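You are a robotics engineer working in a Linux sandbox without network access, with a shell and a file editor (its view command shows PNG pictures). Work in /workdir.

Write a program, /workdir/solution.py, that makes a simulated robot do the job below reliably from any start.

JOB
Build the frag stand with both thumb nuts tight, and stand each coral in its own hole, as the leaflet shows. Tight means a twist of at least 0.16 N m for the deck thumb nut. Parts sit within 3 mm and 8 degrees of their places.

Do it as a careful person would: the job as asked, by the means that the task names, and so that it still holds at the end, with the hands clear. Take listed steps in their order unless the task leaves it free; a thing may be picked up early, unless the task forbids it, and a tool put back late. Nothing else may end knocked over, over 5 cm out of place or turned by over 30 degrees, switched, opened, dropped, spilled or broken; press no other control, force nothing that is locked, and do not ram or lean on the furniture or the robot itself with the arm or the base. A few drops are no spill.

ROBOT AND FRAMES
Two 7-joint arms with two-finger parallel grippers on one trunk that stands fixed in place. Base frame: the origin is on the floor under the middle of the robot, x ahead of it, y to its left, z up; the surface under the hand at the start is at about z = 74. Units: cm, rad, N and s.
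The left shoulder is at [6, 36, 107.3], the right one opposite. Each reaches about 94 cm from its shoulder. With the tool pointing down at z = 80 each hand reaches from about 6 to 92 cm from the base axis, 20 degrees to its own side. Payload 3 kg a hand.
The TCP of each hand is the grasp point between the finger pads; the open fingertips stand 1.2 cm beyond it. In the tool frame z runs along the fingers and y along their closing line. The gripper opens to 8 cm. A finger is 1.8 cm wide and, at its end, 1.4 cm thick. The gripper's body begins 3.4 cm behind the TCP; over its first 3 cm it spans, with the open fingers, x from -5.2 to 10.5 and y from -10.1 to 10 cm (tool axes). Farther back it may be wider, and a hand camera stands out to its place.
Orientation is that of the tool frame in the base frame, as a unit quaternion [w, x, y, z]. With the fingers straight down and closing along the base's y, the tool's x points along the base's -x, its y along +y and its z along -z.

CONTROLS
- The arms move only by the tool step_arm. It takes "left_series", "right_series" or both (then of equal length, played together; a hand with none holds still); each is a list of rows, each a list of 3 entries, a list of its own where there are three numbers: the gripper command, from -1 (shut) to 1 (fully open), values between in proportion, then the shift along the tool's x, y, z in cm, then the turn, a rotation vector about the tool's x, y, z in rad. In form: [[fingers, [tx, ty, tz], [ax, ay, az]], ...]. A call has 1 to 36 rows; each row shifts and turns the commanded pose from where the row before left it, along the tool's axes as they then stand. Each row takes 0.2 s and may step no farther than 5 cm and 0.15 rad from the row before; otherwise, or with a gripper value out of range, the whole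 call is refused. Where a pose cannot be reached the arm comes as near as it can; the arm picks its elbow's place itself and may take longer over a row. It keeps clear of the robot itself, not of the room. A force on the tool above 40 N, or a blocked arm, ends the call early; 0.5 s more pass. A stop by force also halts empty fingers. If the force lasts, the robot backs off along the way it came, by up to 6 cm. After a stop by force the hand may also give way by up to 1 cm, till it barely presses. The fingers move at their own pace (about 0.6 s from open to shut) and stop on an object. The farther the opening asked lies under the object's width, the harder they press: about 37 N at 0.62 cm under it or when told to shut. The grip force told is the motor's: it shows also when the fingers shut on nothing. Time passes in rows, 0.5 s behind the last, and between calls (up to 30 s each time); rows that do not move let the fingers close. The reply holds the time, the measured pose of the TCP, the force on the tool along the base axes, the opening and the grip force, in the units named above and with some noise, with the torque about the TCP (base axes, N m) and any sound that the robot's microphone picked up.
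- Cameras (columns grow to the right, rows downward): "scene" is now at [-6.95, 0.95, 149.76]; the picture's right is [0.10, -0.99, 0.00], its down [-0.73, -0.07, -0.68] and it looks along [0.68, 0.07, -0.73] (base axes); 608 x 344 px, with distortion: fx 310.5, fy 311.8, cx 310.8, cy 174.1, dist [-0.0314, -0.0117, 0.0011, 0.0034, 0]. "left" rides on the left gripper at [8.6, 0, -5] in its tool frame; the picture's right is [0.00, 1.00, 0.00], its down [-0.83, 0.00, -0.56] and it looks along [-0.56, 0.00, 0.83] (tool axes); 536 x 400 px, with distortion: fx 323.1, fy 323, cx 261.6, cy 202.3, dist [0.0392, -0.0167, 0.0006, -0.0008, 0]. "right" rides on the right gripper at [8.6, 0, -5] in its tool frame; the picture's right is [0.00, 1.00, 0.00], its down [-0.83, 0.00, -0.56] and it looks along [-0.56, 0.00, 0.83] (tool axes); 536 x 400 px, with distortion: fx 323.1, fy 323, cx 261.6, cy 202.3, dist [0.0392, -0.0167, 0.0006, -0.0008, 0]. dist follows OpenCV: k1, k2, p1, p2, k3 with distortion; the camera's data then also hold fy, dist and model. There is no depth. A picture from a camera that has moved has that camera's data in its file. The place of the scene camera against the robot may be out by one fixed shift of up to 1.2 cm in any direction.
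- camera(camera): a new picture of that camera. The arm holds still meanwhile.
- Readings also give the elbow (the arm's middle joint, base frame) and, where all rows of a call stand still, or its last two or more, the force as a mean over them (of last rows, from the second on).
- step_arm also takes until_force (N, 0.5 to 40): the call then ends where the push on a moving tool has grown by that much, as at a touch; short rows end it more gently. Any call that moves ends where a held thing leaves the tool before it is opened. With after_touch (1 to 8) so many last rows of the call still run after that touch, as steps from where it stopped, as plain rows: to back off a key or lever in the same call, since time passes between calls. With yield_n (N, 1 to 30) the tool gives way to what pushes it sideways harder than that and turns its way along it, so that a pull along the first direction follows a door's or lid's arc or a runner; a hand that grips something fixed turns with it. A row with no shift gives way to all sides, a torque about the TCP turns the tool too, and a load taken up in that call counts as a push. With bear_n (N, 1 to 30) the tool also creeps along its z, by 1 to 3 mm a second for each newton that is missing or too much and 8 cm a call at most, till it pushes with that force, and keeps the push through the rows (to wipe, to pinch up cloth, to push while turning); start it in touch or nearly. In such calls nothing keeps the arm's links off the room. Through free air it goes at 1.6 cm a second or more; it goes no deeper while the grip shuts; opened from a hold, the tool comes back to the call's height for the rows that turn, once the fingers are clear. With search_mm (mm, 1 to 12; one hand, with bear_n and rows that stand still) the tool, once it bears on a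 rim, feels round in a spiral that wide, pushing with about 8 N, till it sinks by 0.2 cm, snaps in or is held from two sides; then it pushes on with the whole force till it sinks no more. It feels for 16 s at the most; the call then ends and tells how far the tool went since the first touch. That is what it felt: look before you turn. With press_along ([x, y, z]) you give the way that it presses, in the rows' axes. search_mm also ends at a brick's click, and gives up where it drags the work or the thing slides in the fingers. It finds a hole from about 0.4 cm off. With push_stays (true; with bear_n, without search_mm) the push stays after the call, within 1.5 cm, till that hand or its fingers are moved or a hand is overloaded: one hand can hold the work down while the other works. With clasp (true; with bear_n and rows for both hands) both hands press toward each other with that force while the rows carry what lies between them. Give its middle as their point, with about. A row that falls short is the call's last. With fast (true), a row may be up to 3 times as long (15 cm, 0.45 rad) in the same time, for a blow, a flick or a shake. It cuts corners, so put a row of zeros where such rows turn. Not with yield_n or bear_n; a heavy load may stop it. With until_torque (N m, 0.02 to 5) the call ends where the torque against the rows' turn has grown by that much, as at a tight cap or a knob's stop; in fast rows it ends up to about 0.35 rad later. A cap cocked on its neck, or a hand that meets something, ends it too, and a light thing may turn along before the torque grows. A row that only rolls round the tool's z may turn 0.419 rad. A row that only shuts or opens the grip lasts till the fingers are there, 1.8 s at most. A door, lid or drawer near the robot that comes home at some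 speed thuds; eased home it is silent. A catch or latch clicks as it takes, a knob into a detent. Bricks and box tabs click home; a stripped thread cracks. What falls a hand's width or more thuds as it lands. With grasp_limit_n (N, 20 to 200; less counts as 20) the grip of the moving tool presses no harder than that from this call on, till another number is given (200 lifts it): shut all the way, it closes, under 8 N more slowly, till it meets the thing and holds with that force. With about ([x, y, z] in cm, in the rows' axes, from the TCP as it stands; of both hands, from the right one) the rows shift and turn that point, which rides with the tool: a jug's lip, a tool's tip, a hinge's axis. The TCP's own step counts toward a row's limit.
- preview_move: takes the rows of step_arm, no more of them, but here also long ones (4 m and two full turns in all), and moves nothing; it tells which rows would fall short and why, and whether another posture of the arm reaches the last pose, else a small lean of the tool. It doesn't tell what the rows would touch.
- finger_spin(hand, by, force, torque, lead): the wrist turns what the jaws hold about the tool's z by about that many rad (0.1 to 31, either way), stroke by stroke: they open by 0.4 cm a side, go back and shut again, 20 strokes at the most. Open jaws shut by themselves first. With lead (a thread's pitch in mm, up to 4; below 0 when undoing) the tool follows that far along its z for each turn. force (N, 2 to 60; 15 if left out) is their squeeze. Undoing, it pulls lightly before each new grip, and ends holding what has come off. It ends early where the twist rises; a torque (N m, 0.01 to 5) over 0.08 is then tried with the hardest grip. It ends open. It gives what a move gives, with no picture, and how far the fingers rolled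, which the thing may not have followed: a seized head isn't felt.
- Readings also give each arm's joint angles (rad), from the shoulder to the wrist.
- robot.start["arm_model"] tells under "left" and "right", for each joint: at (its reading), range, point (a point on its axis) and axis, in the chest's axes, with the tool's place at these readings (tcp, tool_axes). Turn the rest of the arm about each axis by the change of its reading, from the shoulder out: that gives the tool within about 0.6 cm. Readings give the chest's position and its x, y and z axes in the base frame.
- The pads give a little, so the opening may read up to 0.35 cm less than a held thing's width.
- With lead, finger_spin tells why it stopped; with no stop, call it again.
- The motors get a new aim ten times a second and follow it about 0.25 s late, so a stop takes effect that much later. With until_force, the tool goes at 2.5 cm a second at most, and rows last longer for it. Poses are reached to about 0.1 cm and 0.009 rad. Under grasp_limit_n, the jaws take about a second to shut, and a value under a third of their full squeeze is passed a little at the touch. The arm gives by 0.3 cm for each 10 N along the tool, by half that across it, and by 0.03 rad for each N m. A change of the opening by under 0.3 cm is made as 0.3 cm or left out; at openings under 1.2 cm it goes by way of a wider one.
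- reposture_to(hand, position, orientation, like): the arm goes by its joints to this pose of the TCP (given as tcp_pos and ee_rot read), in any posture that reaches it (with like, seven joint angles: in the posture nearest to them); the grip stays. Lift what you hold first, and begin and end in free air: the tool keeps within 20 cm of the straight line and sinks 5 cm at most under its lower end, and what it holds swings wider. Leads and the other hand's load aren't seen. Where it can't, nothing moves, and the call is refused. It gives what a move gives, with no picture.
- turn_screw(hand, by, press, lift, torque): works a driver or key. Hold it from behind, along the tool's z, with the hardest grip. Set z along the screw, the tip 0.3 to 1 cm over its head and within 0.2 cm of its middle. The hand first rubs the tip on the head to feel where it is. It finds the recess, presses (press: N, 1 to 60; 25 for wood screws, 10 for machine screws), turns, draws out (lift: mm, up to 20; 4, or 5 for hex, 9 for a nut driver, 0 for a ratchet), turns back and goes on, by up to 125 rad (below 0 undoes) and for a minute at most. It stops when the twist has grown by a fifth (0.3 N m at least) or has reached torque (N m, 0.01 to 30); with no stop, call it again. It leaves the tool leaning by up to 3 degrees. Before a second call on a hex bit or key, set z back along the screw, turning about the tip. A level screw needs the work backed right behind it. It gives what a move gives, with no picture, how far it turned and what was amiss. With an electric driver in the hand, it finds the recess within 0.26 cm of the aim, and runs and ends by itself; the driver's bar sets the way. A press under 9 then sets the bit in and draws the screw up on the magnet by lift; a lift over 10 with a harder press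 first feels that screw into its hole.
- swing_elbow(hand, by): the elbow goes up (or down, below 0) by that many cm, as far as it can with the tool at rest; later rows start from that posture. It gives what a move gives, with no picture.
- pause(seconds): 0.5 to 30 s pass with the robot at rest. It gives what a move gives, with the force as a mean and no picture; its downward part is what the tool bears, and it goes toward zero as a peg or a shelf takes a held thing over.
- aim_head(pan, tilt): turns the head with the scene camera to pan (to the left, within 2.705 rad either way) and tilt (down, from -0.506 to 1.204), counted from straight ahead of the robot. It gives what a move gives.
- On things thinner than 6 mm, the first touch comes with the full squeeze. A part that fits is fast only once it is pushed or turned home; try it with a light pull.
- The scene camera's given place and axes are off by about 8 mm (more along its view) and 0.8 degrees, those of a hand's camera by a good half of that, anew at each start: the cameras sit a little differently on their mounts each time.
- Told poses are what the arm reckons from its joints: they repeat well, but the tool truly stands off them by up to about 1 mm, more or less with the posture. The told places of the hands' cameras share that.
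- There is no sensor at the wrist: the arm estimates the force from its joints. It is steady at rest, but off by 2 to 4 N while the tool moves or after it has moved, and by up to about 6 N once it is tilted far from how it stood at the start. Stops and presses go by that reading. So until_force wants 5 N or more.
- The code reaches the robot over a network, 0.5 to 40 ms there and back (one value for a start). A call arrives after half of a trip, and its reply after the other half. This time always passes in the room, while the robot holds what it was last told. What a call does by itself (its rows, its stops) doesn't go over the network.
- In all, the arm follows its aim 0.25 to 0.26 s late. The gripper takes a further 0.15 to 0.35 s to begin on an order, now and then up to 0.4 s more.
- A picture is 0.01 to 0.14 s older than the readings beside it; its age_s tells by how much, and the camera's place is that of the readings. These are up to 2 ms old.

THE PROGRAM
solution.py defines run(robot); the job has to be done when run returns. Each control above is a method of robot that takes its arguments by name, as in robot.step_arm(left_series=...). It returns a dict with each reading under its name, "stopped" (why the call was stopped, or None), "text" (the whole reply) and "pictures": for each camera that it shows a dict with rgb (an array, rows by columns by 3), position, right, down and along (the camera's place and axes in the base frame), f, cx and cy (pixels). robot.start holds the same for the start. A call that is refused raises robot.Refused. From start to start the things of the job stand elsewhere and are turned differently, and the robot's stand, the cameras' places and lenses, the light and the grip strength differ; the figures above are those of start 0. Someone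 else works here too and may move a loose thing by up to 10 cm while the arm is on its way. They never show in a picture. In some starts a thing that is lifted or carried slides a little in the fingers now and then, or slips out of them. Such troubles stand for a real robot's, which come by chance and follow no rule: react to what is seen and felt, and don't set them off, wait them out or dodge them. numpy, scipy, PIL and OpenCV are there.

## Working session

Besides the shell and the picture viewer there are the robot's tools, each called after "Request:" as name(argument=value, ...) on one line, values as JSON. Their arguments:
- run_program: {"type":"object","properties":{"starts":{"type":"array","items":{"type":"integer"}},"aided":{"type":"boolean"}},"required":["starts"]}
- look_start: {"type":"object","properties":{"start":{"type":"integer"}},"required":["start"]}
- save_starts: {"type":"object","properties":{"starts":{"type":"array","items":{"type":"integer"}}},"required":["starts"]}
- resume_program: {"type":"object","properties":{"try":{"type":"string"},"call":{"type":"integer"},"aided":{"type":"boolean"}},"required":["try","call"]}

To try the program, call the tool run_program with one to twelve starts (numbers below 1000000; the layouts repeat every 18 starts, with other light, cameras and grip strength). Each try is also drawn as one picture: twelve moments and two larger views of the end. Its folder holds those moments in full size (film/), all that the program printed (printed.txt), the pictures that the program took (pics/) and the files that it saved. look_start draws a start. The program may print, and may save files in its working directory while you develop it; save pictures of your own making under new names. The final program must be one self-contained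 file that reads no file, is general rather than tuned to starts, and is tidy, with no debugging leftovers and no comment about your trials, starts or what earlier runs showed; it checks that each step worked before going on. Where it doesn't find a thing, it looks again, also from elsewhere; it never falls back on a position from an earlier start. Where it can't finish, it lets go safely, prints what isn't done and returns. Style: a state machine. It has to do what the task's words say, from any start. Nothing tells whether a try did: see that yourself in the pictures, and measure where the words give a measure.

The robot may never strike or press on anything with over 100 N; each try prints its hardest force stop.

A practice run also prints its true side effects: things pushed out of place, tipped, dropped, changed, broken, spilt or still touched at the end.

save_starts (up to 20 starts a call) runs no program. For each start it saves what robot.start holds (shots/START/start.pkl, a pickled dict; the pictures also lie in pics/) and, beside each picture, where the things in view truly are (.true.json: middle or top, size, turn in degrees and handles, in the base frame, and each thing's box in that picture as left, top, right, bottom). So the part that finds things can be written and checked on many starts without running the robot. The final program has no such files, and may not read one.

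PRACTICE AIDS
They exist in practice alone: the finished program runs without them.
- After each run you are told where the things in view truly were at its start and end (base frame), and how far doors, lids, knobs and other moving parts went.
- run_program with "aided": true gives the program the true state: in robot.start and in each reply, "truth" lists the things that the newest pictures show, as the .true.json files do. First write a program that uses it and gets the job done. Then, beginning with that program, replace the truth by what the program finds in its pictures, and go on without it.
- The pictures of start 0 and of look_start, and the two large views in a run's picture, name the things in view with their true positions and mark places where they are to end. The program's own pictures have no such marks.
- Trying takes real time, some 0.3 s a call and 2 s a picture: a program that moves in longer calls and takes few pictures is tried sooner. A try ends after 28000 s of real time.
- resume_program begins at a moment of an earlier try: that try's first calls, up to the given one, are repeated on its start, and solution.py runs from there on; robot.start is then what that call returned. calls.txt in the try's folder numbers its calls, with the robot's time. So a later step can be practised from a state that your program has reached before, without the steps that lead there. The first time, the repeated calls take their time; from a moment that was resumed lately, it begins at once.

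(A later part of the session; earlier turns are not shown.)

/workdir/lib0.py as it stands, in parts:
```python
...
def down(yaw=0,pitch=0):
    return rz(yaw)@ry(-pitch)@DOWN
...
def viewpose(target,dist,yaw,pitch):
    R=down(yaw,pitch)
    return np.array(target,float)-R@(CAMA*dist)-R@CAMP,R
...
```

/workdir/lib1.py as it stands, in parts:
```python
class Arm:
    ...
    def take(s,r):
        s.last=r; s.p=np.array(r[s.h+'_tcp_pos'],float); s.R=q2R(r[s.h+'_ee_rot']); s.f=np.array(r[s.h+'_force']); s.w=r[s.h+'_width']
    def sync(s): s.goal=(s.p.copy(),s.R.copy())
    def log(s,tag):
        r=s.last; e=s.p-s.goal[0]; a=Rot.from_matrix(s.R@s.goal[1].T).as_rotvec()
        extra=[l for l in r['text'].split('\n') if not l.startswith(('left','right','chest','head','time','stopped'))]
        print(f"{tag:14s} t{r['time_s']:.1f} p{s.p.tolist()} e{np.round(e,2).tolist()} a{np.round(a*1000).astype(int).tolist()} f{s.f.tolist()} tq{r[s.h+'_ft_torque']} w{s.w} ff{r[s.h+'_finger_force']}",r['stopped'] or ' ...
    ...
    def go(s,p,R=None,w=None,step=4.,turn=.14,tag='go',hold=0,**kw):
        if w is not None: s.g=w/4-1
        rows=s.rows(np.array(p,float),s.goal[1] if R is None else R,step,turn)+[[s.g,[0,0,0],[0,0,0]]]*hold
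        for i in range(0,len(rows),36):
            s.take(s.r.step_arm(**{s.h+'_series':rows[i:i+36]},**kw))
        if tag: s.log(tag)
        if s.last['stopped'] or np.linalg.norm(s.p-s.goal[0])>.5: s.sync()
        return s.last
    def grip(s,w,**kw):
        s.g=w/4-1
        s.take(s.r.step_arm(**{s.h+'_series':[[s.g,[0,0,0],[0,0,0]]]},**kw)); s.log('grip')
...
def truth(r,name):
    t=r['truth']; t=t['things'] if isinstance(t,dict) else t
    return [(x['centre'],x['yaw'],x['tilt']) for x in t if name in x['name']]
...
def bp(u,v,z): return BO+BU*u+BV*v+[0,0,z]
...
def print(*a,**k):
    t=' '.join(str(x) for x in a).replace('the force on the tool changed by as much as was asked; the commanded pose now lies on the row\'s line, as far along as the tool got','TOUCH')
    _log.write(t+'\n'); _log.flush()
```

```bash
cd /workdir; cat > exp7.py <<'E'
def run(robot):
    A={h:Arm(robot,h) for h in ('left','right')}
    data=[]
    def both(T):
        rows={}
        n=max(len(Arm.rows(type('x',(),{'goal':A[h].goal,'g':1})(),np.array(p,float),R,4.8,.145)) for h,(p,R) in T.items())
        for h,(p,R) in T.items():
            a=A[h]; p=np.array(p,float)
            rows[h+'_series']=a.rows(p,R,np.linalg.norm(p-a.goal[0])/n*1.0001+1e-9,Rot.from_matrix(R@a.goal[1].T).magnitude()/n*1.0001+1e-9)
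        r=robot.step_arm(**rows)
        for h in A:
            A[h].take(r)
            if h in T: A[h].log(h)
            if np.linalg.norm(A[h].p-A[h].goal[0])>.5: A[h].sync()
    def shot(c,tag=''):
        r=robot.camera(camera=c); data.append(dict(cam=c,tag=tag,pic=r['pictures'][c],truth=r.get('truth'),readings={k:v for k,v in A['left'].last.items() if k not in('pictures','truth')})); return r
    for k,(p,yaw,pitch) in enumerate([((46,42,104),0,-.15),((60,44,100),-1.2,-.15),((72,30,100),-.1,-.3),((60,22,98),1.0,-.1),((46,18,100),0,0.05)]):
        both({'left':(p,down(yaw,pitch)),'right':((p[0],-p[1],p[2]),down(-yaw,pitch))})
        shot('left','s'); shot('right','s')
        if k==0: T=shot('scene')['truth']
    T=T['things'] if isinstance(T,dict) else T
    both({'left':((48,40,102),down()),'right':((48,-40,102),down())})
    for t in T:
        if t['tilt']>10:
            h='left' if t['centre'][1]>0 else 'right'; s=1 if h=='left' else -1
            for yaw in (-1.2,0,1.2):
                both({h:viewpose(t['centre'],19,yaw,-.1)}); shot(h,t['name'])
            both({h:((48,40*s,102),down())})
    pickle.dump(data,open('data.pkl','wb'))
E
cat lib0.py lib1.py exp7.py > solution.py
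```

```text
(no output)
```

Request:
run_program(starts=[44,46,48,50,51,53,49,45,39,38,37,43], aided=true)

```text
start 44: the program ran to its end; ended at 24 s after 24 calls; force stops 0; side effects: none; picture: runs/011_start44/film.png
truly, at the start (base frame, cm): frag stand base middle [66.1, -1.8, 78.3], turned -89.0 degrees; upper deck middle [54.3, -5.1, 76.2], turned -86.0 degrees; deck spacer middle [46.7, 15.8, 76.0], turned -143.0 degrees; deck spacer middle [55.8, -41.9, 76.0], turned -100.0 degrees; purple branch coral middle [46.3, -22.0, 77.3], turned 120.0 degrees; green branch coral middle [53.1, -31.0, 77.3], turned 167.0 degrees; pink branch coral middle [53.3, 29.5, 77.3], turned 47.0 degrees; blue branch coral middle [77.5, -14.5, 77.3], turned -173.0 degrees; yellow branch coral middle [52.3, -25.1, 77.3], turned 56.0 degrees; red dome coral middle [67.2, 15.0, 75.5], turned -132.0 degrees; green polyp coral middle [64.0, -38.9, 76.1], turned -39.0 degrees; teal dome coral middle [76.5, 33.6, 76.2], turned 31.0 degrees; orange polyp coral middle [76.4, -0.4, 76.1], turned 93.0 degrees; yellow dome coral middle [46.9, -15.7, 76.2], turned -1.0 degrees; purple polyp coral middle [68.5, 40.0, 76.1], turned -64.0 degrees; deck thumb nut middle [47.5, 33.7, 74.8], turned 116.0 degrees
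truly, at the end (base frame, cm): frag stand base middle [66.1, -1.8, 78.3], turned -89.0 degrees; upper deck middle [54.3, -5.1, 76.2], turned -86.0 degrees; deck spacer middle [46.7, 15.8, 76.0], turned -143.0 degrees; deck spacer middle [55.8, -41.9, 76.0], turned -100.0 degrees; purple branch coral middle [46.3, -22.0, 77.3], turned 120.0 degrees; green branch coral middle [53.1, -31.0, 77.3], turned 167.0 degrees; pink branch coral middle [53.3, 29.5, 77.3], turned 47.0 degrees; blue branch coral middle [77.5, -14.5, 77.3], turned -173.0 degrees; yellow branch coral middle [52.3, -25.1, 77.3], turned 56.0 degrees; red dome coral middle [67.2, 15.0, 75.5], turned -132.0 degrees; green polyp coral middle [64.0, -38.9, 76.1], turned -39.0 degrees; teal dome coral middle [76.5, 33.6, 76.2], turned 31.0 degrees; orange polyp coral middle [76.4, -0.4, 76.1], turned 93.0 degrees; yellow dome coral middle [46.9, -15.7, 76.2], turned -1.0 degrees; purple polyp coral middle [68.5, 40.0, 76.1], turned -64.0 degrees; deck thumb nut middle [47.5, 33.7, 74.8], turned 116.0 degrees

start 46: the program ran to its end; ended at 26 s after 24 calls; force stops 0; side effects: none; picture: runs/011_start46/film.png
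truly, at the start (base frame, cm): frag stand base middle [56.4, -3.0, 78.3], turned -93.0 degrees; upper deck middle [44.2, -3.8, 76.2], turned -92.0 degrees; deck spacer middle [37.4, 1.5, 76.0], turned 159.0 degrees; deck spacer middle [69.9, -17.9, 76.0], turned -138.0 degrees; purple branch coral middle [67.9, -39.5, 77.3], turned -91.0 degrees; green branch coral middle [66.7, -0.2, 77.3], turned -53.0 degrees; pink branch coral middle [74.4, 0.4, 77.3], turned -156.0 degrees; blue branch coral middle [62.7, -21.3, 77.3], turned -2.0 degrees; yellow branch coral middle [47.6, -40.4, 77.3], turned 57.0 degrees; red dome coral middle [65.9, 35.0, 76.2], turned 113.0 degrees; green polyp coral middle [69.9, -12.0, 76.1], turned 35.0 degrees; teal dome coral middle [44.8, 17.4, 76.2], turned -170.0 degrees; orange polyp coral middle [47.1, 34.5, 76.1], turned -141.0 degrees; yellow dome coral middle [40.5, -30.0, 76.2], turned -30.0 degrees; purple polyp coral middle [59.7, 13.9, 75.5], turned 28.0 degrees; deck thumb nut middle [44.4, 24.3, 74.8], turned 5.0 degrees
truly, at the end (base frame, cm): frag stand base middle [56.4, -3.0, 78.3], turned -93.0 degrees; upper deck middle [44.2, -3.8, 76.2], turned -92.0 degrees; deck spacer middle [37.4, 1.5, 76.0], turned 159.0 degrees; deck spacer middle [69.9, -17.9, 76.0], turned -138.0 degrees; purple branch coral middle [67.9, -39.5, 77.3], turned -91.0 degrees; green branch coral middle [66.7, -0.2, 77.3], turned -53.0 degrees; pink branch coral middle [74.4, 0.4, 77.3], turned -156.0 degrees; blue branch coral middle [62.7, -21.3, 77.3], turned -2.0 degrees; yellow branch coral middle [47.6, -40.4, 77.3], turned 57.0 degrees; red dome coral middle [65.9, 35.0, 76.2], turned 113.0 degrees; green polyp coral middle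 [69.9, -12.0, 76.1], turned 35.0 degrees; teal dome coral middle [44.8, 17.4, 76.2], turned -170.0 degrees; orange polyp coral middle [47.1, 34.5, 76.1], turned -141.0 degrees; yellow dome coral middle [40.5, -30.0, 76.2], turned -30.0 degrees; purple polyp coral middle [59.7, 13.9, 75.5], turned 28.0 degrees; deck thumb nut middle [44.4, 24.3, 74.8], turned 5.0 degrees

start 48: the program ran to its end; ended at 33 s after 31 calls; force stops 0; side effects: none; picture: runs/011_start48/film.png
truly, at the start (base frame, cm): frag stand base middle [63.6, 10.5, 78.3], turned -92.0 degrees; upper deck middle [48.7, 8.5, 76.2], turned -82.0 degrees; deck spacer middle [77.8, 15.2, 76.0], turned 97.0 degrees; deck spacer middle [58.9, -32.4, 76.0], turned -142.0 degrees; purple branch coral middle [63.9, -28.1, 75.4], turned -165.0 degrees; green branch coral middle [48.7, -32.5, 77.3], turned 130.0 degrees; pink branch coral middle [76.1, 3.9, 77.3], turned 11.0 degrees; blue branch coral middle [81.3, -16.7, 77.3], turned -94.0 degrees; yellow branch coral middle [69.9, -30.1, 77.3], turned 43.0 degrees; red dome coral middle [71.0, 53.2, 76.2], turned -155.0 degrees; green polyp coral middle [49.3, -12.6, 76.1], turned 10.0 degrees; teal dome coral middle [54.9, 44.7, 76.2], turned -164.0 degrees; orange polyp coral middle [76.0, 24.4, 76.1], turned -161.0 degrees; yellow dome coral middle [76.9, -5.7, 76.2], turned -93.0 degrees; purple polyp coral middle [51.9, 25.1, 76.1], turned 133.0 degrees; deck thumb nut middle [61.9, 46.1, 74.8], turned -17.0 degrees
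truly, at the end (base frame, cm): frag stand base middle [63.6, 10.5, 78.3], turned -92.0 degrees; upper deck middle [48.7, 8.5, 76.2], turned -82.0 degrees; deck spacer middle [77.8, 15.2, 76.0], turned 97.0 degrees; deck spacer middle [58.9, -32.4, 76.0], turned -142.0 degrees; purple branch coral middle [63.9, -28.1, 75.4], turned -165.0 degrees; green branch coral middle [48.7, -32.5, 77.3], turned 130.0 degrees; pink branch coral middle [76.1, 3.9, 77.3], turned 11.0 degrees; blue branch coral middle [81.3, -16.7, 77.3], turned -94.0 degrees; yellow branch coral middle [69.9, -30.1, 77.3], turned 43.0 degrees; red dome coral middle [71.0, 53.2, 76.2], turned -155.0 degrees; green polyp coral middle [49.3, -12.6, 76.1], turned 10.0 degrees; teal dome coral middle [54.9, 44.7, 76.2], turned -164.0 degrees; orange polyp coral middle [76.0, 24.4, 76.1], turned -161.0 degrees; yellow dome coral middle [76.9, -5.7, 76.2], turned -93.0 degrees; purple polyp coral middle [51.9, 25.1, 76.1], turned 133.0 degrees; deck thumb nut middle [61.9, 46.1, 74.8], turned -17.0 degrees

start 50: the program ran to its end; ended at 22 s after 24 calls; force stops 0; side effects: none; picture: runs/011_start50/film.png
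truly, at the start (base frame, cm): frag stand base middle [63.0, -0.7, 78.3], turned -86.0 degrees; upper deck middle [50.8, -0.1, 76.2], turned -92.0 degrees; deck spacer middle [62.4, 36.3, 76.0], turned -80.0 degrees; deck spacer middle [62.0, -39.3, 76.0], turned 37.0 degrees; purple branch coral middle [76.1, -36.4, 77.3], turned -134.0 degrees; green branch coral middle [76.8, -24.9, 77.3], turned -90.0 degrees; pink branch coral middle [76.0, 13.3, 75.2], turned 168.0 degrees; blue branch coral middle [50.9, -25.1, 77.3], turned -42.0 degrees; yellow branch coral middle [78.3, -7.9, 77.3], turned -45.0 degrees; red dome coral middle [72.1, 41.5, 76.2], turned -7.0 degrees; green polyp coral middle [59.0, -34.4, 76.1], turned 20.0 degrees; teal dome coral middle [53.2, 36.6, 76.2], turned -21.0 degrees; orange polyp coral middle [47.4, 25.7, 76.1], turned 91.0 degrees; yellow dome coral middle [83.2, -26.9, 76.2], turned -146.0 degrees; purple polyp coral middle [77.5, -2.1, 76.1], turned -64.0 degrees; deck thumb nut middle [79.3, 4.0, 74.8], turned 174.0 degrees
truly, at the end (base frame, cm): frag stand base middle [63.0, -0.7, 78.3], turned -86.0 degrees; upper deck middle [50.8, -0.1, 76.2], turned -92.0 degrees; deck spacer middle [62.4, 36.3, 76.0], turned -80.0 degrees; deck spacer middle [62.0, -39.3, 76.0], turned 37.0 degrees; purple branch coral middle [76.1, -36.4, 77.3], turned -134.0 degrees; green branch coral middle [76.8, -24.9, 77.3], turned -90.0 degrees; pink branch coral middle [76.0, 13.3, 75.2], turned 168.0 degrees; blue branch coral middle [50.9, -25.1, 77.3], turned -42.0 degrees; yellow branch coral middle [78.3, -7.9, 77.3], turned -45.0 degrees; red dome coral middle [72.1, 41.5, 76.2], turned -7.0 degrees; green polyp coral middle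 [59.0, -34.4, 76.1], turned 20.0 degrees; teal dome coral middle [53.2, 36.6, 76.2], turned -21.0 degrees; orange polyp coral middle [47.4, 25.7, 76.1], turned 91.0 degrees; yellow dome coral middle [83.2, -26.9, 76.2], turned -146.0 degrees; purple polyp coral middle [77.5, -2.1, 76.1], turned -64.0 degrees; deck thumb nut middle [79.3, 4.0, 74.8], turned 174.0 degrees

start 51: the program ran to its end; ended at 33 s after 31 calls; force stops 0; side effects: none; picture: runs/011_start51/film.png
truly, at the start (base frame, cm): frag stand base middle [66.1, -9.6, 78.3], turned -92.0 degrees; upper deck middle [54.8, -9.0, 76.2], turned -88.0 degrees; deck spacer middle [47.7, -6.7, 76.0], turned -68.0 degrees; deck spacer middle [54.4, -46.6, 76.0], turned -73.0 degrees; purple branch coral middle [72.4, -47.4, 77.3], turned 52.0 degrees; green branch coral middle [80.3, -11.1, 77.3], turned 1.0 degrees; pink branch coral middle [58.9, 31.1, 77.3], turned 167.0 degrees; blue branch coral middle [73.6, -24.5, 75.3], turned -15.0 degrees; yellow branch coral middle [54.8, -29.7, 77.3], turned 104.0 degrees; red dome coral middle [54.7, 11.9, 76.2], turned 139.0 degrees; green polyp coral middle [53.0, -39.8, 76.1], turned 139.0 degrees; teal dome coral middle [65.4, 32.2, 76.2], turned -103.0 degrees; orange polyp coral middle [79.8, 4.3, 76.1], turned 99.0 degrees; yellow dome coral middle [83.9, -19.2, 75.6], turned -72.0 degrees; purple polyp coral middle [55.4, 18.8, 76.1], turned -114.0 degrees; deck thumb nut middle [53.8, 24.6, 74.8], turned -141.0 degrees
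truly, at the end (base frame, cm): frag stand base middle [66.1, -9.6, 78.3], turned -92.0 degrees; upper deck middle [54.8, -9.0, 76.2], turned -88.0 degrees; deck spacer middle [47.7, -6.7, 76.0], turned -68.0 degrees; deck spacer middle [54.4, -46.6, 76.0], turned -73.0 degrees; purple branch coral middle [72.4, -47.4, 77.3], turned 52.0 degrees; green branch coral middle [80.3, -11.1, 77.3], turned 1.0 degrees; pink branch coral middle [58.9, 31.1, 77.3], turned 167.0 degrees; blue branch coral middle [73.6, -24.5, 75.3], turned -15.0 degrees; yellow branch coral middle [54.8, -29.7, 77.3], turned 104.0 degrees; red dome coral middle [54.7, 11.9, 76.2], turned 139.0 degrees; green polyp coral middle [53.0, -39.8, 76.1], turned 139.0 degrees; teal dome coral middle [65.4, 32.2, 76.2], turned -103.0 degrees; orange polyp coral middle [79.8, 4.3, 76.1], turned 99.0 degrees; yellow dome coral middle [83.9, -19.2, 75.6], turned -72.0 degrees; purple polyp coral middle [55.4, 18.8, 76.1], turned -114.0 degrees; deck thumb nut middle [53.8, 24.6, 74.8], turned -141.0 degrees

start 53: the program ran to its end; ended at 33 s after 31 calls; force stops 0; side effects: none; picture: runs/011_start53/film.png
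truly, at the start (base frame, cm): frag stand base middle [61.6, 3.2, 78.3], turned -80.0 degrees; upper deck middle [50.3, 1.3, 76.2], turned -82.0 degrees; deck spacer middle [48.0, 33.0, 76.0], turned 98.0 degrees; deck spacer middle [45.6, -9.2, 76.0], turned -76.0 degrees; purple branch coral middle [57.1, -40.3, 77.3], turned 143.0 degrees; green branch coral middle [77.7, -25.3, 77.3], turned 67.0 degrees; pink branch coral middle [80.9, 25.0, 77.3], turned -35.0 degrees; blue branch coral middle [72.6, 0.8, 77.3], turned 58.0 degrees; yellow branch coral middle [81.8, -6.3, 77.3], turned 173.0 degrees; red dome coral middle [54.3, 39.3, 76.2], turned 173.0 degrees; green polyp coral middle [52.8, -35.1, 76.1], turned -123.0 degrees; teal dome coral middle [43.0, 22.2, 76.2], turned -168.0 degrees; orange polyp coral middle [77.9, 35.8, 75.5], turned 94.0 degrees; yellow dome coral middle [58.4, -32.7, 75.5], turned 102.0 degrees; purple polyp coral middle [73.9, 12.2, 76.1], turned -111.0 degrees; deck thumb nut middle [57.6, 21.5, 74.8], turned 7.0 degrees
truly, at the end (base frame, cm): frag stand base middle [61.6, 3.2, 78.3], turned -80.0 degrees; upper deck middle [50.3, 1.3, 76.2], turned -82.0 degrees; deck spacer middle [48.0, 33.0, 76.0], turned 98.0 degrees; deck spacer middle [45.6, -9.2, 76.0], turned -76.0 degrees; purple branch coral middle [57.1, -40.3, 77.3], turned 143.0 degrees; green branch coral middle [77.7, -25.3, 77.3], turned 67.0 degrees; pink branch coral middle [80.9, 25.0, 77.3], turned -35.0 degrees; blue branch coral middle [72.6, 0.8, 77.3], turned 58.0 degrees; yellow branch coral middle [81.8, -6.3, 77.3], turned 173.0 degrees; red dome coral middle [54.3, 39.3, 76.2], turned 173.0 degrees; green polyp coral middle [52.8, -35.1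, 76.1], turned -123.0 degrees; teal dome coral middle [43.0, 22.2, 76.2], turned -168.0 degrees; orange polyp coral middle [77.9, 35.8, 75.5], turned 94.0 degrees; yellow dome coral middle [58.4, -32.7, 75.5], turned 102.0 degrees; purple polyp coral middle [73.9, 12.2, 76.1], turned -111.0 degrees; deck thumb nut middle [57.6, 21.5, 74.8], turned 7.0 degrees

start 49: the program ran to its end; ended at 16 s after 17 calls; force stops 0; side effects: none; picture: runs/011_start49/film.png
truly, at the start (base frame, cm): frag stand base middle [63.4, -2.4, 78.3], turned 94.0 degrees; upper deck middle [51.2, 0.4, 76.2], turned -83.0 degrees; deck spacer middle [71.2, 18.1, 76.0], turned 26.0 degrees; deck spacer middle [45.0, -0.4, 76.0], turned -102.0 degrees; purple branch coral middle [77.2, -15.7, 77.3], turned -17.0 degrees; green branch coral middle [52.2, -18.3, 77.3], turned -98.0 degrees; pink branch coral middle [51.9, 39.1, 77.3], turned -76.0 degrees; blue branch coral middle [80.3, -8.7, 77.3], turned 60.0 degrees; yellow branch coral middle [80.4, -35.5, 77.3], turned -19.0 degrees; red dome coral middle [64.4, 39.6, 76.2], turned 116.0 degrees; green polyp coral middle [77.0, 0.1, 76.1], turned 124.0 degrees; teal dome coral middle [48.3, 32.7, 76.2], turned -169.0 degrees; orange polyp coral middle [81.2, 38.9, 76.1], turned 104.0 degrees; yellow dome coral middle [51.2, -34.1, 76.2], turned -46.0 degrees; purple polyp coral middle [46.9, 26.0, 76.1], turned -177.0 degrees; deck thumb nut middle [77.6, 19.1, 74.8], turned 91.0 degrees
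truly, at the end (base frame, cm): frag stand base middle [63.4, -2.4, 78.3], turned 94.0 degrees; upper deck middle [51.2, 0.4, 76.2], turned -83.0 degrees; deck spacer middle [71.2, 18.1, 76.0], turned 26.0 degrees; deck spacer middle [45.0, -0.4, 76.0], turned -102.0 degrees; purple branch coral middle [77.2, -15.7, 77.3], turned -17.0 degrees; green branch coral middle [52.2, -18.3, 77.3], turned -98.0 degrees; pink branch coral middle [51.9, 39.1, 77.3], turned -76.0 degrees; blue branch coral middle [80.3, -8.7, 77.3], turned 60.0 degrees; yellow branch coral middle [80.4, -35.5, 77.3], turned -19.0 degrees; red dome coral middle [64.4, 39.6, 76.2], turned 116.0 degrees; green polyp coral middle [77.0, 0.1, 76.1], turned 124.0 degrees; teal dome coral middle [48.3, 32.7, 76.2], turned -169.0 degrees; orange polyp coral middle [81.2, 38.9, 76.1], turned 104.0 degrees; yellow dome coral middle [51.2, -34.1, 76.2], turned -46.0 degrees; purple polyp coral middle [46.9, 26.0, 76.1], turned -177.0 degrees; deck thumb nut middle [77.6, 19.1, 74.8], turned 91.0 degrees

start 45: the program ran to its end; ended at 13 s after 17 calls; force stops 0; side effects: none; picture: runs/011_start45/film.png
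truly, at the start (base frame, cm): frag stand base middle [61.5, 11.7, 78.3], turned -85.0 degrees; upper deck middle [49.6, 10.6, 76.2], turned -84.0 degrees; deck spacer middle [78.4, 6.2, 76.0], turned -155.0 degrees; deck spacer middle [44.5, 7.2, 76.0], turned -5.0 degrees; purple branch coral middle [47.3, -19.1, 77.3], turned 20.0 degrees; green branch coral middle [73.1, 7.6, 77.3], turned -69.0 degrees; pink branch coral middle [76.3, 27.5, 77.3], turned 46.0 degrees; blue branch coral middle [74.6, -4.5, 77.3], turned -15.0 degrees; yellow branch coral middle [70.6, -25.0, 77.3], turned 72.0 degrees; red dome coral middle [48.7, 38.7, 76.2], turned -105.0 degrees; green polyp coral middle [54.5, -14.4, 76.1], turned -121.0 degrees; teal dome coral middle [79.6, 16.3, 76.2], turned 77.0 degrees; orange polyp coral middle [49.3, 47.0, 76.1], turned 25.0 degrees; yellow dome coral middle [92.0, -15.3, 76.2], turned -57.0 degrees; purple polyp coral middle [57.4, 52.5, 76.1], turned 83.0 degrees; deck thumb nut middle [42.5, 29.2, 74.8], turned 110.0 degrees
truly, at the end (base frame, cm): frag stand base middle [61.5, 11.7, 78.3], turned -85.0 degrees; upper deck middle [49.6, 10.6, 76.2], turned -84.0 degrees; deck spacer middle [78.4, 6.2, 76.0], turned -155.0 degrees; deck spacer middle [44.5, 7.2, 76.0], turned -5.0 degrees; purple branch coral middle [47.3, -19.1, 77.3], turned 20.0 degrees; green branch coral middle [73.1, 7.6, 77.3], turned -69.0 degrees; pink branch coral middle [76.3, 27.5, 77.3], turned 46.0 degrees; blue branch coral middle [74.6, -4.5, 77.3], turned -15.0 degrees; yellow branch coral middle [70.6, -25.0, 77.3], turned 72.0 degrees; red dome coral middle [48.7, 38.7, 76.2], turned -105.0 degrees; green polyp coral middle [54.5, -14.4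, 76.1], turned -121.0 degrees; teal dome coral middle [79.6, 16.3, 76.2], turned 77.0 degrees; orange polyp coral middle [49.3, 47.0, 76.1], turned 25.0 degrees; yellow dome coral middle [92.0, -15.3, 76.2], turned -57.0 degrees; purple polyp coral middle [57.4, 52.5, 76.1], turned 83.0 degrees; deck thumb nut middle [42.5, 29.2, 74.8], turned 110.0 degrees

start 39: the program ran to its end; ended at 15 s after 17 calls; force stops 0; side effects: none; picture: runs/011_start39/film.png
truly, at the start (base frame, cm): frag stand base middle [60.3, 2.9, 78.3], turned -88.0 degrees; upper deck middle [49.9, 4.5, 76.2], turned -88.0 degrees; deck spacer middle [79.4, 21.2, 76.0], turned 97.0 degrees; deck spacer middle [44.0, 1.9, 76.0], turned 140.0 degrees; purple branch coral middle [48.9, -21.5, 77.3], turned 136.0 degrees; green branch coral middle [71.3, -6.9, 77.3], turned 33.0 degrees; pink branch coral middle [66.0, 42.0, 77.3], turned -143.0 degrees; blue branch coral middle [78.3, -1.3, 77.3], turned -112.0 degrees; yellow branch coral middle [79.2, -25.7, 77.3], turned 42.0 degrees; red dome coral middle [50.8, 27.3, 76.2], turned 179.0 degrees; green polyp coral middle [79.6, -7.7, 76.1], turned -48.0 degrees; teal dome coral middle [70.8, 5.9, 76.2], turned -67.0 degrees; orange polyp coral middle [43.6, 18.0, 76.1], turned -7.0 degrees; yellow dome coral middle [58.4, -32.9, 76.2], turned -81.0 degrees; purple polyp coral middle [86.7, 36.2, 76.1], turned 21.0 degrees; deck thumb nut middle [51.4, 33.8, 74.8], turned 118.0 degrees
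truly, at the end (base frame, cm): frag stand base middle [60.3, 2.9, 78.3], turned -88.0 degrees; upper deck middle [49.9, 4.5, 76.2], turned -88.0 degrees; deck spacer middle [79.4, 21.2, 76.0], turned 97.0 degrees; deck spacer middle [44.0, 1.9, 76.0], turned 140.0 degrees; purple branch coral middle [48.9, -21.5, 77.3], turned 136.0 degrees; green branch coral middle [71.3, -6.9, 77.3], turned 33.0 degrees; pink branch coral middle [66.0, 42.0, 77.3], turned -143.0 degrees; blue branch coral middle [78.3, -1.3, 77.3], turned -112.0 degrees; yellow branch coral middle [79.2, -25.7, 77.3], turned 42.0 degrees; red dome coral middle [50.8, 27.3, 76.2], turned 179.0 degrees; green polyp coral middle [79.6, -7.7, 76.1], turned -48.0 degrees; teal dome coral middle [70.8, 5.9, 76.2], turned -67.0 degrees; orange polyp coral middle [43.6, 18.0, 76.1], turned -7.0 degrees; yellow dome coral middle [58.4, -32.9, 76.2], turned -81.0 degrees; purple polyp coral middle [86.7, 36.2, 76.1], turned 21.0 degrees; deck thumb nut middle [51.4, 33.8, 74.8], turned 118.0 degrees

start 38: the program ran to its end; ended at 14 s after 17 calls; force stops 0; side effects: none; picture: runs/011_start38/film.png
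truly, at the start (base frame, cm): frag stand base middle [69.0, -5.6, 78.3], turned -96.0 degrees; upper deck middle [53.9, -5.9, 76.2], turned -97.0 degrees; deck spacer middle [60.3, -1.8, 76.0], turned -13.0 degrees; deck spacer middle [57.7, -23.2, 76.0], turned -38.0 degrees; purple branch coral middle [80.6, -7.6, 77.3], turned 36.0 degrees; green branch coral middle [81.9, -37.4, 77.3], turned 36.0 degrees; pink branch coral middle [83.3, -0.1, 77.3], turned -109.0 degrees; blue branch coral middle [51.5, -47.4, 77.3], turned 46.0 degrees; yellow branch coral middle [65.4, -26.4, 77.3], turned -80.0 degrees; red dome coral middle [57.9, 16.6, 76.2], turned 157.0 degrees; green polyp coral middle [46.1, -33.3, 76.1], turned 10.0 degrees; teal dome coral middle [83.9, 13.1, 76.2], turned -117.0 degrees; orange polyp coral middle [65.9, 32.1, 76.1], turned 90.0 degrees; yellow dome coral middle [78.3, -23.5, 76.2], turned -87.0 degrees; purple polyp coral middle [48.7, -1.5, 76.1], turned 89.0 degrees; deck thumb nut middle [59.7, 27.1, 74.8], turned 136.0 degrees
truly, at the end (base frame, cm): frag stand base middle [69.0, -5.6, 78.3], turned -96.0 degrees; upper deck middle [53.9, -5.9, 76.2], turned -97.0 degrees; deck spacer middle [60.3, -1.8, 76.0], turned -13.0 degrees; deck spacer middle [57.7, -23.2, 76.0], turned -38.0 degrees; purple branch coral middle [80.6, -7.6, 77.3], turned 36.0 degrees; green branch coral middle [81.9, -37.4, 77.3], turned 36.0 degrees; pink branch coral middle [83.3, -0.1, 77.3], turned -109.0 degrees; blue branch coral middle [51.5, -47.4, 77.3], turned 46.0 degrees; yellow branch coral middle [65.4, -26.4, 77.3], turned -80.0 degrees; red dome coral middle [57.9, 16.6, 76.2], turned 157.0 degrees; green polyp coral middle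 [46.1, -33.3, 76.1], turned 10.0 degrees; teal dome coral middle [83.9, 13.1, 76.2], turned -117.0 degrees; orange polyp coral middle [65.9, 32.1, 76.1], turned 90.0 degrees; yellow dome coral middle [78.3, -23.5, 76.2], turned -87.0 degrees; purple polyp coral middle [48.7, -1.5, 76.1], turned 89.0 degrees; deck thumb nut middle [59.7, 27.1, 74.8], turned 136.0 degrees

start 37: the program ran to its end; ended at 13 s after 17 calls; force stops 0; side effects: none; picture: runs/011_start37/film.png
truly, at the start (base frame, cm): frag stand base middle [55.3, -9.8, 78.3], turned -74.0 degrees; upper deck middle [41.1, -12.1, 76.2], turned -80.0 degrees; deck spacer middle [70.9, 3.3, 76.0], turned 119.0 degrees; deck spacer middle [48.1, -38.3, 76.0], turned -4.0 degrees; purple branch coral middle [44.1, -45.9, 77.3], turned -97.0 degrees; green branch coral middle [71.8, -33.6, 77.3], turned -129.0 degrees; pink branch coral middle [41.6, 13.0, 77.3], turned -8.0 degrees; blue branch coral middle [51.3, -46.0, 77.3], turned 84.0 degrees; yellow branch coral middle [42.2, -36.4, 77.3], turned -83.0 degrees; red dome coral middle [39.0, 7.4, 76.2], turned 31.0 degrees; green polyp coral middle [69.8, -23.1, 76.1], turned 97.0 degrees; teal dome coral middle [39.5, 24.4, 76.2], turned 23.0 degrees; orange polyp coral middle [68.7, 10.3, 76.1], turned 81.0 degrees; yellow dome coral middle [57.0, -45.2, 76.2], turned 72.0 degrees; purple polyp coral middle [50.8, 34.2, 76.1], turned 163.0 degrees; deck thumb nut middle [62.4, 9.7, 74.8], turned 1.0 degrees
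truly, at the end (base frame, cm): frag stand base middle [55.3, -9.8, 78.3], turned -74.0 degrees; upper deck middle [41.1, -12.1, 76.2], turned -80.0 degrees; deck spacer middle [70.9, 3.3, 76.0], turned 119.0 degrees; deck spacer middle [48.1, -38.3, 76.0], turned -4.0 degrees; purple branch coral middle [44.1, -45.9, 77.3], turned -97.0 degrees; green branch coral middle [71.8, -33.6, 77.3], turned -129.0 degrees; pink branch coral middle [41.6, 13.0, 77.3], turned -8.0 degrees; blue branch coral middle [51.3, -46.0, 77.3], turned 84.0 degrees; yellow branch coral middle [42.2, -36.4, 77.3], turned -83.0 degrees; red dome coral middle [39.0, 7.4, 76.2], turned 31.0 degrees; green polyp coral middle [69.8, -23.1, 76.1], turned 97.0 degrees; teal dome coral middle [39.5, 24.4, 76.2], turned 23.0 degrees; orange polyp coral middle [68.7, 10.3, 76.1], turned 81.0 degrees; yellow dome coral middle [57.0, -45.2, 76.2], turned 72.0 degrees; purple polyp coral middle [50.8, 34.2, 76.1], turned 163.0 degrees; deck thumb nut middle [62.4, 9.7, 74.8], turned 1.0 degrees

start 43: the program ran to its end; ended at 12 s after 17 calls; force stops 0; side effects: none; picture: runs/011_start43/film.png
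truly, at the start (base frame, cm): frag stand base middle [66.4, -15.5, 78.3], turned -94.0 degrees; upper deck middle [50.6, -18.8, 76.2], turned -96.0 degrees; deck spacer middle [47.2, 15.6, 76.0], turned -48.0 degrees; deck spacer middle [58.4, -59.0, 76.0], turned -5.0 degrees; purple branch coral middle [49.5, -41.3, 77.3], turned 81.0 degrees; green branch coral middle [50.3, -55.4, 77.3], turned 50.0 degrees; pink branch coral middle [53.7, 2.0, 77.3], turned 112.0 degrees; blue branch coral middle [74.6, -31.0, 77.3], turned 79.0 degrees; yellow branch coral middle [54.3, -49.2, 77.3], turned -7.0 degrees; red dome coral middle [65.3, 3.3, 76.2], turned 2.0 degrees; green polyp coral middle [67.9, -51.6, 76.1], turned 74.0 degrees; teal dome coral middle [54.2, 14.2, 76.2], turned -130.0 degrees; orange polyp coral middle [51.5, 23.9, 76.1], turned -72.0 degrees; yellow dome coral middle [76.5, -47.5, 76.2], turned -54.0 degrees; purple polyp coral middle [81.6, -2.5, 76.1], turned 67.0 degrees; deck thumb nut middle [65.9, 25.0, 74.8], turned -37.0 degrees
truly, at the end (base frame, cm): frag stand base middle [66.4, -15.5, 78.3], turned -94.0 degrees; upper deck middle [50.6, -18.8, 76.2], turned -96.0 degrees; deck spacer middle [47.2, 15.6, 76.0], turned -48.0 degrees; deck spacer middle [58.4, -59.0, 76.0], turned -5.0 degrees; purple branch coral middle [49.5, -41.3, 77.3], turned 81.0 degrees; green branch coral middle [50.3, -55.4, 77.3], turned 50.0 degrees; pink branch coral middle [53.7, 2.0, 77.3], turned 112.0 degrees; blue branch coral middle [74.6, -31.0, 77.3], turned 79.0 degrees; yellow branch coral middle [54.3, -49.2, 77.3], turned -7.0 degrees; red dome coral middle [65.3, 3.3, 76.2], turned 2.0 degrees; green polyp coral middle [67.9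, -51.6, 76.1], turned 74.0 degrees; teal dome coral middle [54.2, 14.2, 76.2], turned -130.0 degrees; orange polyp coral middle [51.5, 23.9, 76.1], turned -72.0 degrees; yellow dome coral middle [76.5, -47.5, 76.2], turned -54.0 degrees; purple polyp coral middle [81.6, -2.5, 76.1], turned 67.0 degrees; deck thumb nut middle [65.9, 25.0, 74.8], turned -37.0 degrees
```

```bash
cd /workdir; ls -l --time-style=full-iso runs/*/data.pkl runs/01[1-9]*/solution.py runs/02*/solution.py | awk '{print $7,$9}' | cut -c1-8,19-; grep -h "e\[" runs/*start44/log.txt | cut -c1-100 | head -12
```

```text
13:01:47 runs/011_start37/data.pkl
13:01:24 runs/011_start37/solution.py
13:02:20 runs/011_start38/data.pkl
13:01:58 runs/011_start38/solution.py
13:02:19 runs/011_start39/data.pkl
13:01:56 runs/011_start39/solution.py
13:01:14 runs/011_start43/data.pkl
13:00:52 runs/011_start43/solution.py
13:02:03 runs/011_start44/data.pkl
13:01:25 runs/011_start44/solution.py
13:01:50 runs/011_start45/data.pkl
13:01:26 runs/011_start45/solution.py
13:02:34 runs/011_start46/data.pkl
13:01:58 runs/011_start46/solution.py
13:01:42 runs/011_start48/data.pkl
13:00:50 runs/011_start48/solution.py
13:01:18 runs/011_start49/data.pkl
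13:00:51 runs/011_start49/solution.py
13:01:27 runs/011_start50/data.pkl
13:00:51 runs/011_start50/solution.py
13:02:45 runs/011_start51/data.pkl
13:01:57 runs/011_start51/solution.py
13:02:13 runs/011_start53/data.pkl
13:01:24 runs/011_start53/solution.py
left           t2.5 p[46.0, 42.02, 104.05] e[0.0, 0.02, 0.05] a[2, 2, -4] f[-1.1, -1.2, -0.5] tq[0.1
right          t2.5 p[46.03, -41.96, 104.03] e[0.03, 0.04, 0.03] a[-4, -2, 2] f[-0.8, 1.0, 0.0] tq[-
left           t5.6 p[59.98, 43.99, 100.0] e[-0.02, -0.01, 0.0] a[2, 4, 3] f[-1.4, -1.4, -0.7] tq[0.
right          t5.6 p[59.94, -44.06, 99.99] e[-0.06, -0.06, -0.01] a[5, 1, 0] f[1.3, 1.8, 0.2] tq[-0
left           t7.8 p[72.0, 30.03, 99.97] e[0.0, 0.03, -0.03] a[4, 5, 4] f[2.4, -4.3, -0.1] tq[0.27,
right          t7.8 p[72.04, -29.94, 100.04] e[0.04, 0.06, 0.04] a[3, -1, -3] f[1.3, -1.2, 0.6] tq[0
left           t10.0 p[60.04, 22.01, 97.96] e[0.04, 0.01, -0.04] a[1, 3, 2] f[2.0, -1.6, -0.1] tq[0.
right          t10.0 p[59.94, -21.96, 97.91] e[-0.06, 0.04, -0.09] a[2, -1, -3] f[0.2, 1.0, 1.1] tq[
left           t11.9 p[46.07, 18.0, 99.97] e[0.07, 0.0, -0.03] a[-2, 0, 0] f[3.3, 0.9, 0.0] tq[-0.08
right          t11.9 p[45.96, -17.98, 99.96] e[-0.04, 0.02, -0.04] a[-4, -2, 0] f[0.1, -0.7, 0.7] tq
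left           t14.2 p[47.92, 40.01, 101.95] e[-0.08, 0.01, -0.05] a[2, -4, 4] f[1.3, -1.9, -1.9] tq
right          t14.2 p[47.99, -39.91, 101.97] e[-0.01, 0.09, -0.03] a[-2, -2, 2] f[0.9, 0.6, -0.3] tls: cannot access 'runs/02*/solution.py': No such file or directory
```

```bash
cd /workdir
python3 - <<'E'
import pickle,cv2,numpy as np
rows=[]
for s in (44,46,48,50,51,53):
    D=pickle.load(open(f'/workdir/runs/011_start{s}/data.pkl','rb'))
    ims=[d for d in D if 'coral' in d['tag']]
    for d in ims:
        im=d['pic']['rgb'][::-1,::-1,::-1][90:310,160:380].copy(); im=cv2.resize(im,None,fx=1.4,fy=1.4,interpolation=cv2.INTER_CUBIC); cv2.putText(im,f"{s} {d['tag']}",(3,14),0,.5,(0,255,255),1); rows.append(im)
while len(rows)%6: rows.append(rows[0]*0)
cv2.imwrite('/workdir/tmp/a.png',np.vstack([np.hstack(rows[i:i+6]) for i in range(0,len(rows),6)]))
E
```

```text
(no output)
```

View /workdir/tmp/a.png

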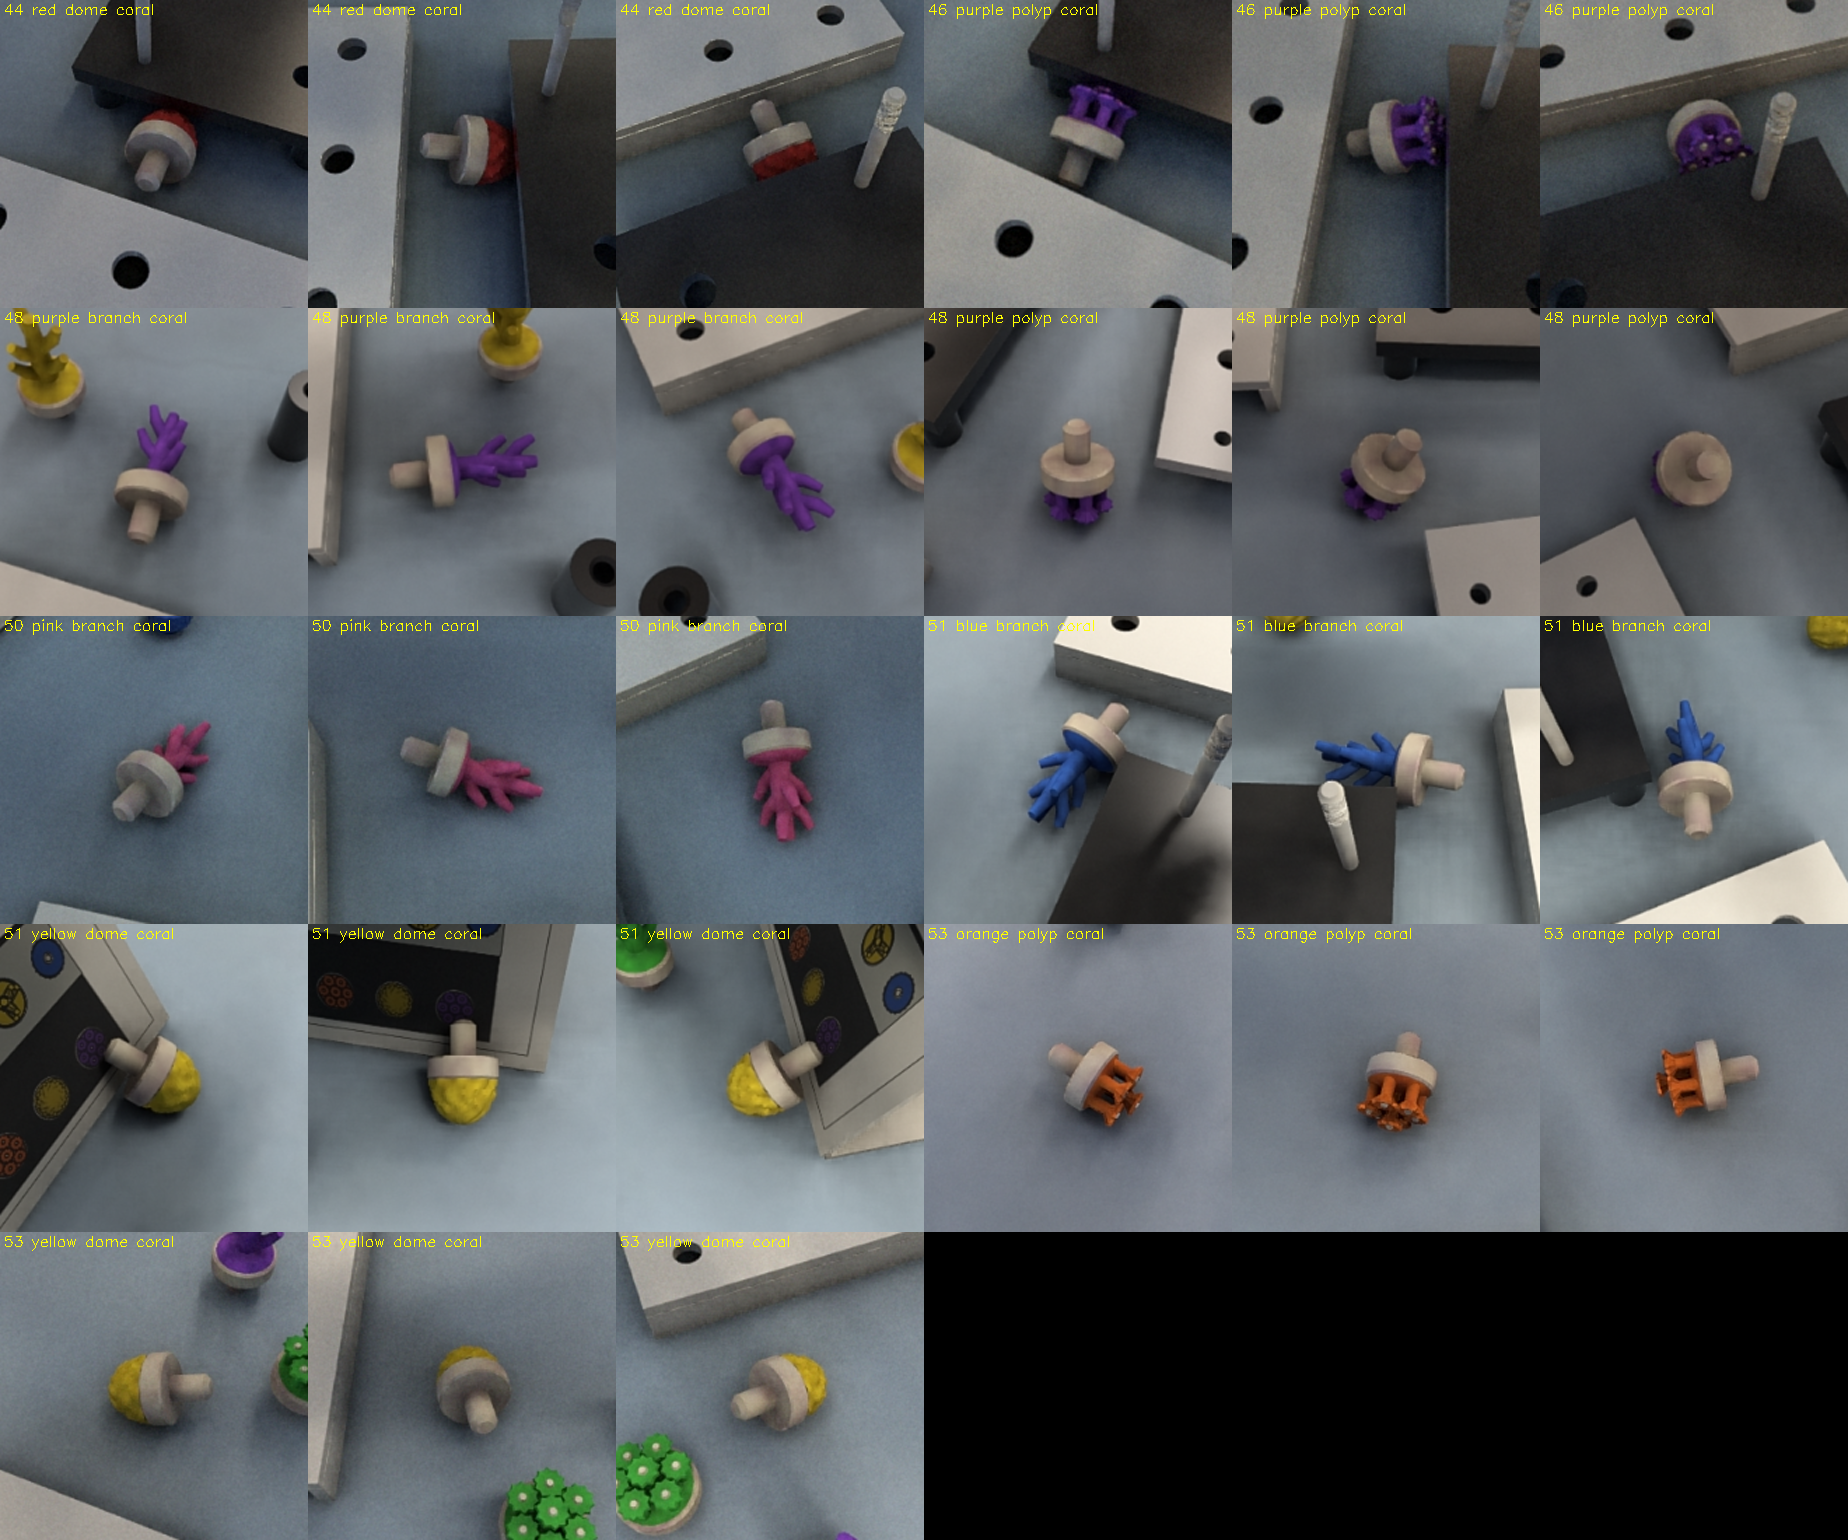

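```bash
cd /workdir
sed -n 46,56p runs/009_start0/calls.txt; cat > exp8.py <<'E'
def run(robot):
    a=Arm(robot,'left'); b=Arm(robot,'right'); a.g=-1
    def st():
        r=a.shot(); print('   ',truth(r,'base'),truth(r,'nut'))
    def roll(ang,lead=.1,rate=.41,**kw):
        n=math.ceil(abs(ang)/rate); rows=[[a.g,[0,0,lead*ang/2/math.pi/n],[0,0,ang/n]]]*n
        a.take(robot.step_arm(left_series=rows,**kw)); a.sync(); a.log('roll'); print('   q7',a.last['left_joint angles'][6])
    a.log('start')
    a.go(a.p+[0,0,-1.2],step=.2,until_force=5,tag='touch'); st()
    a.go(a.goal[0],hold=3,bear_n=3,tag='bear'); a.sync(); st()
    roll(-2.1,0,bear_n=3); st()
    for i in range(5):
        roll(5.2,until_torque=.2); st()
        a.grip(3.2); roll(-5.2,0); a.grip(0)
    for i in range(3):
        roll(5.2,rate=.2,until_torque=.15); st()
        if a.last['stopped']: break
        a.grip(3.2); roll(-5.2,0); a.grip(0)
    a.grip(3.2); roll(-1,0); a.take(robot.pause(seconds=.6)); a.log('zero'); a.grip(0)
    for i in range(9):
        roll(.04,0); st()
    a.grip(3.2); st()
    b.go(bp(9,-1,86),down(),w=0); b.go(bp(9,-1,78.6),step=1.5); b.go(b.goal[0],hold=4,bear_n=20,push_stays=True,tag='hold')
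    for t in (.3,.45,.7,1.0):
        a.take(robot.finger_spin(hand='left',by=1.5,lead=1.0,torque=t)); a.log('spin %g'%t); st()
E
cat lib0.py lib1.py exp8.py > solution.py
```

```text
46 73.2 s step_arm
47 75.7 s step_arm
48 76.9 s step_arm
49 78.2 s step_arm
50 78.2 s camera
51 80.5 s step_arm
52 81.9 s step_arm
53 81.9 s camera
54 96.4 s step_arm
55 96.4 s camera
56 161.3 s finger_spin
```

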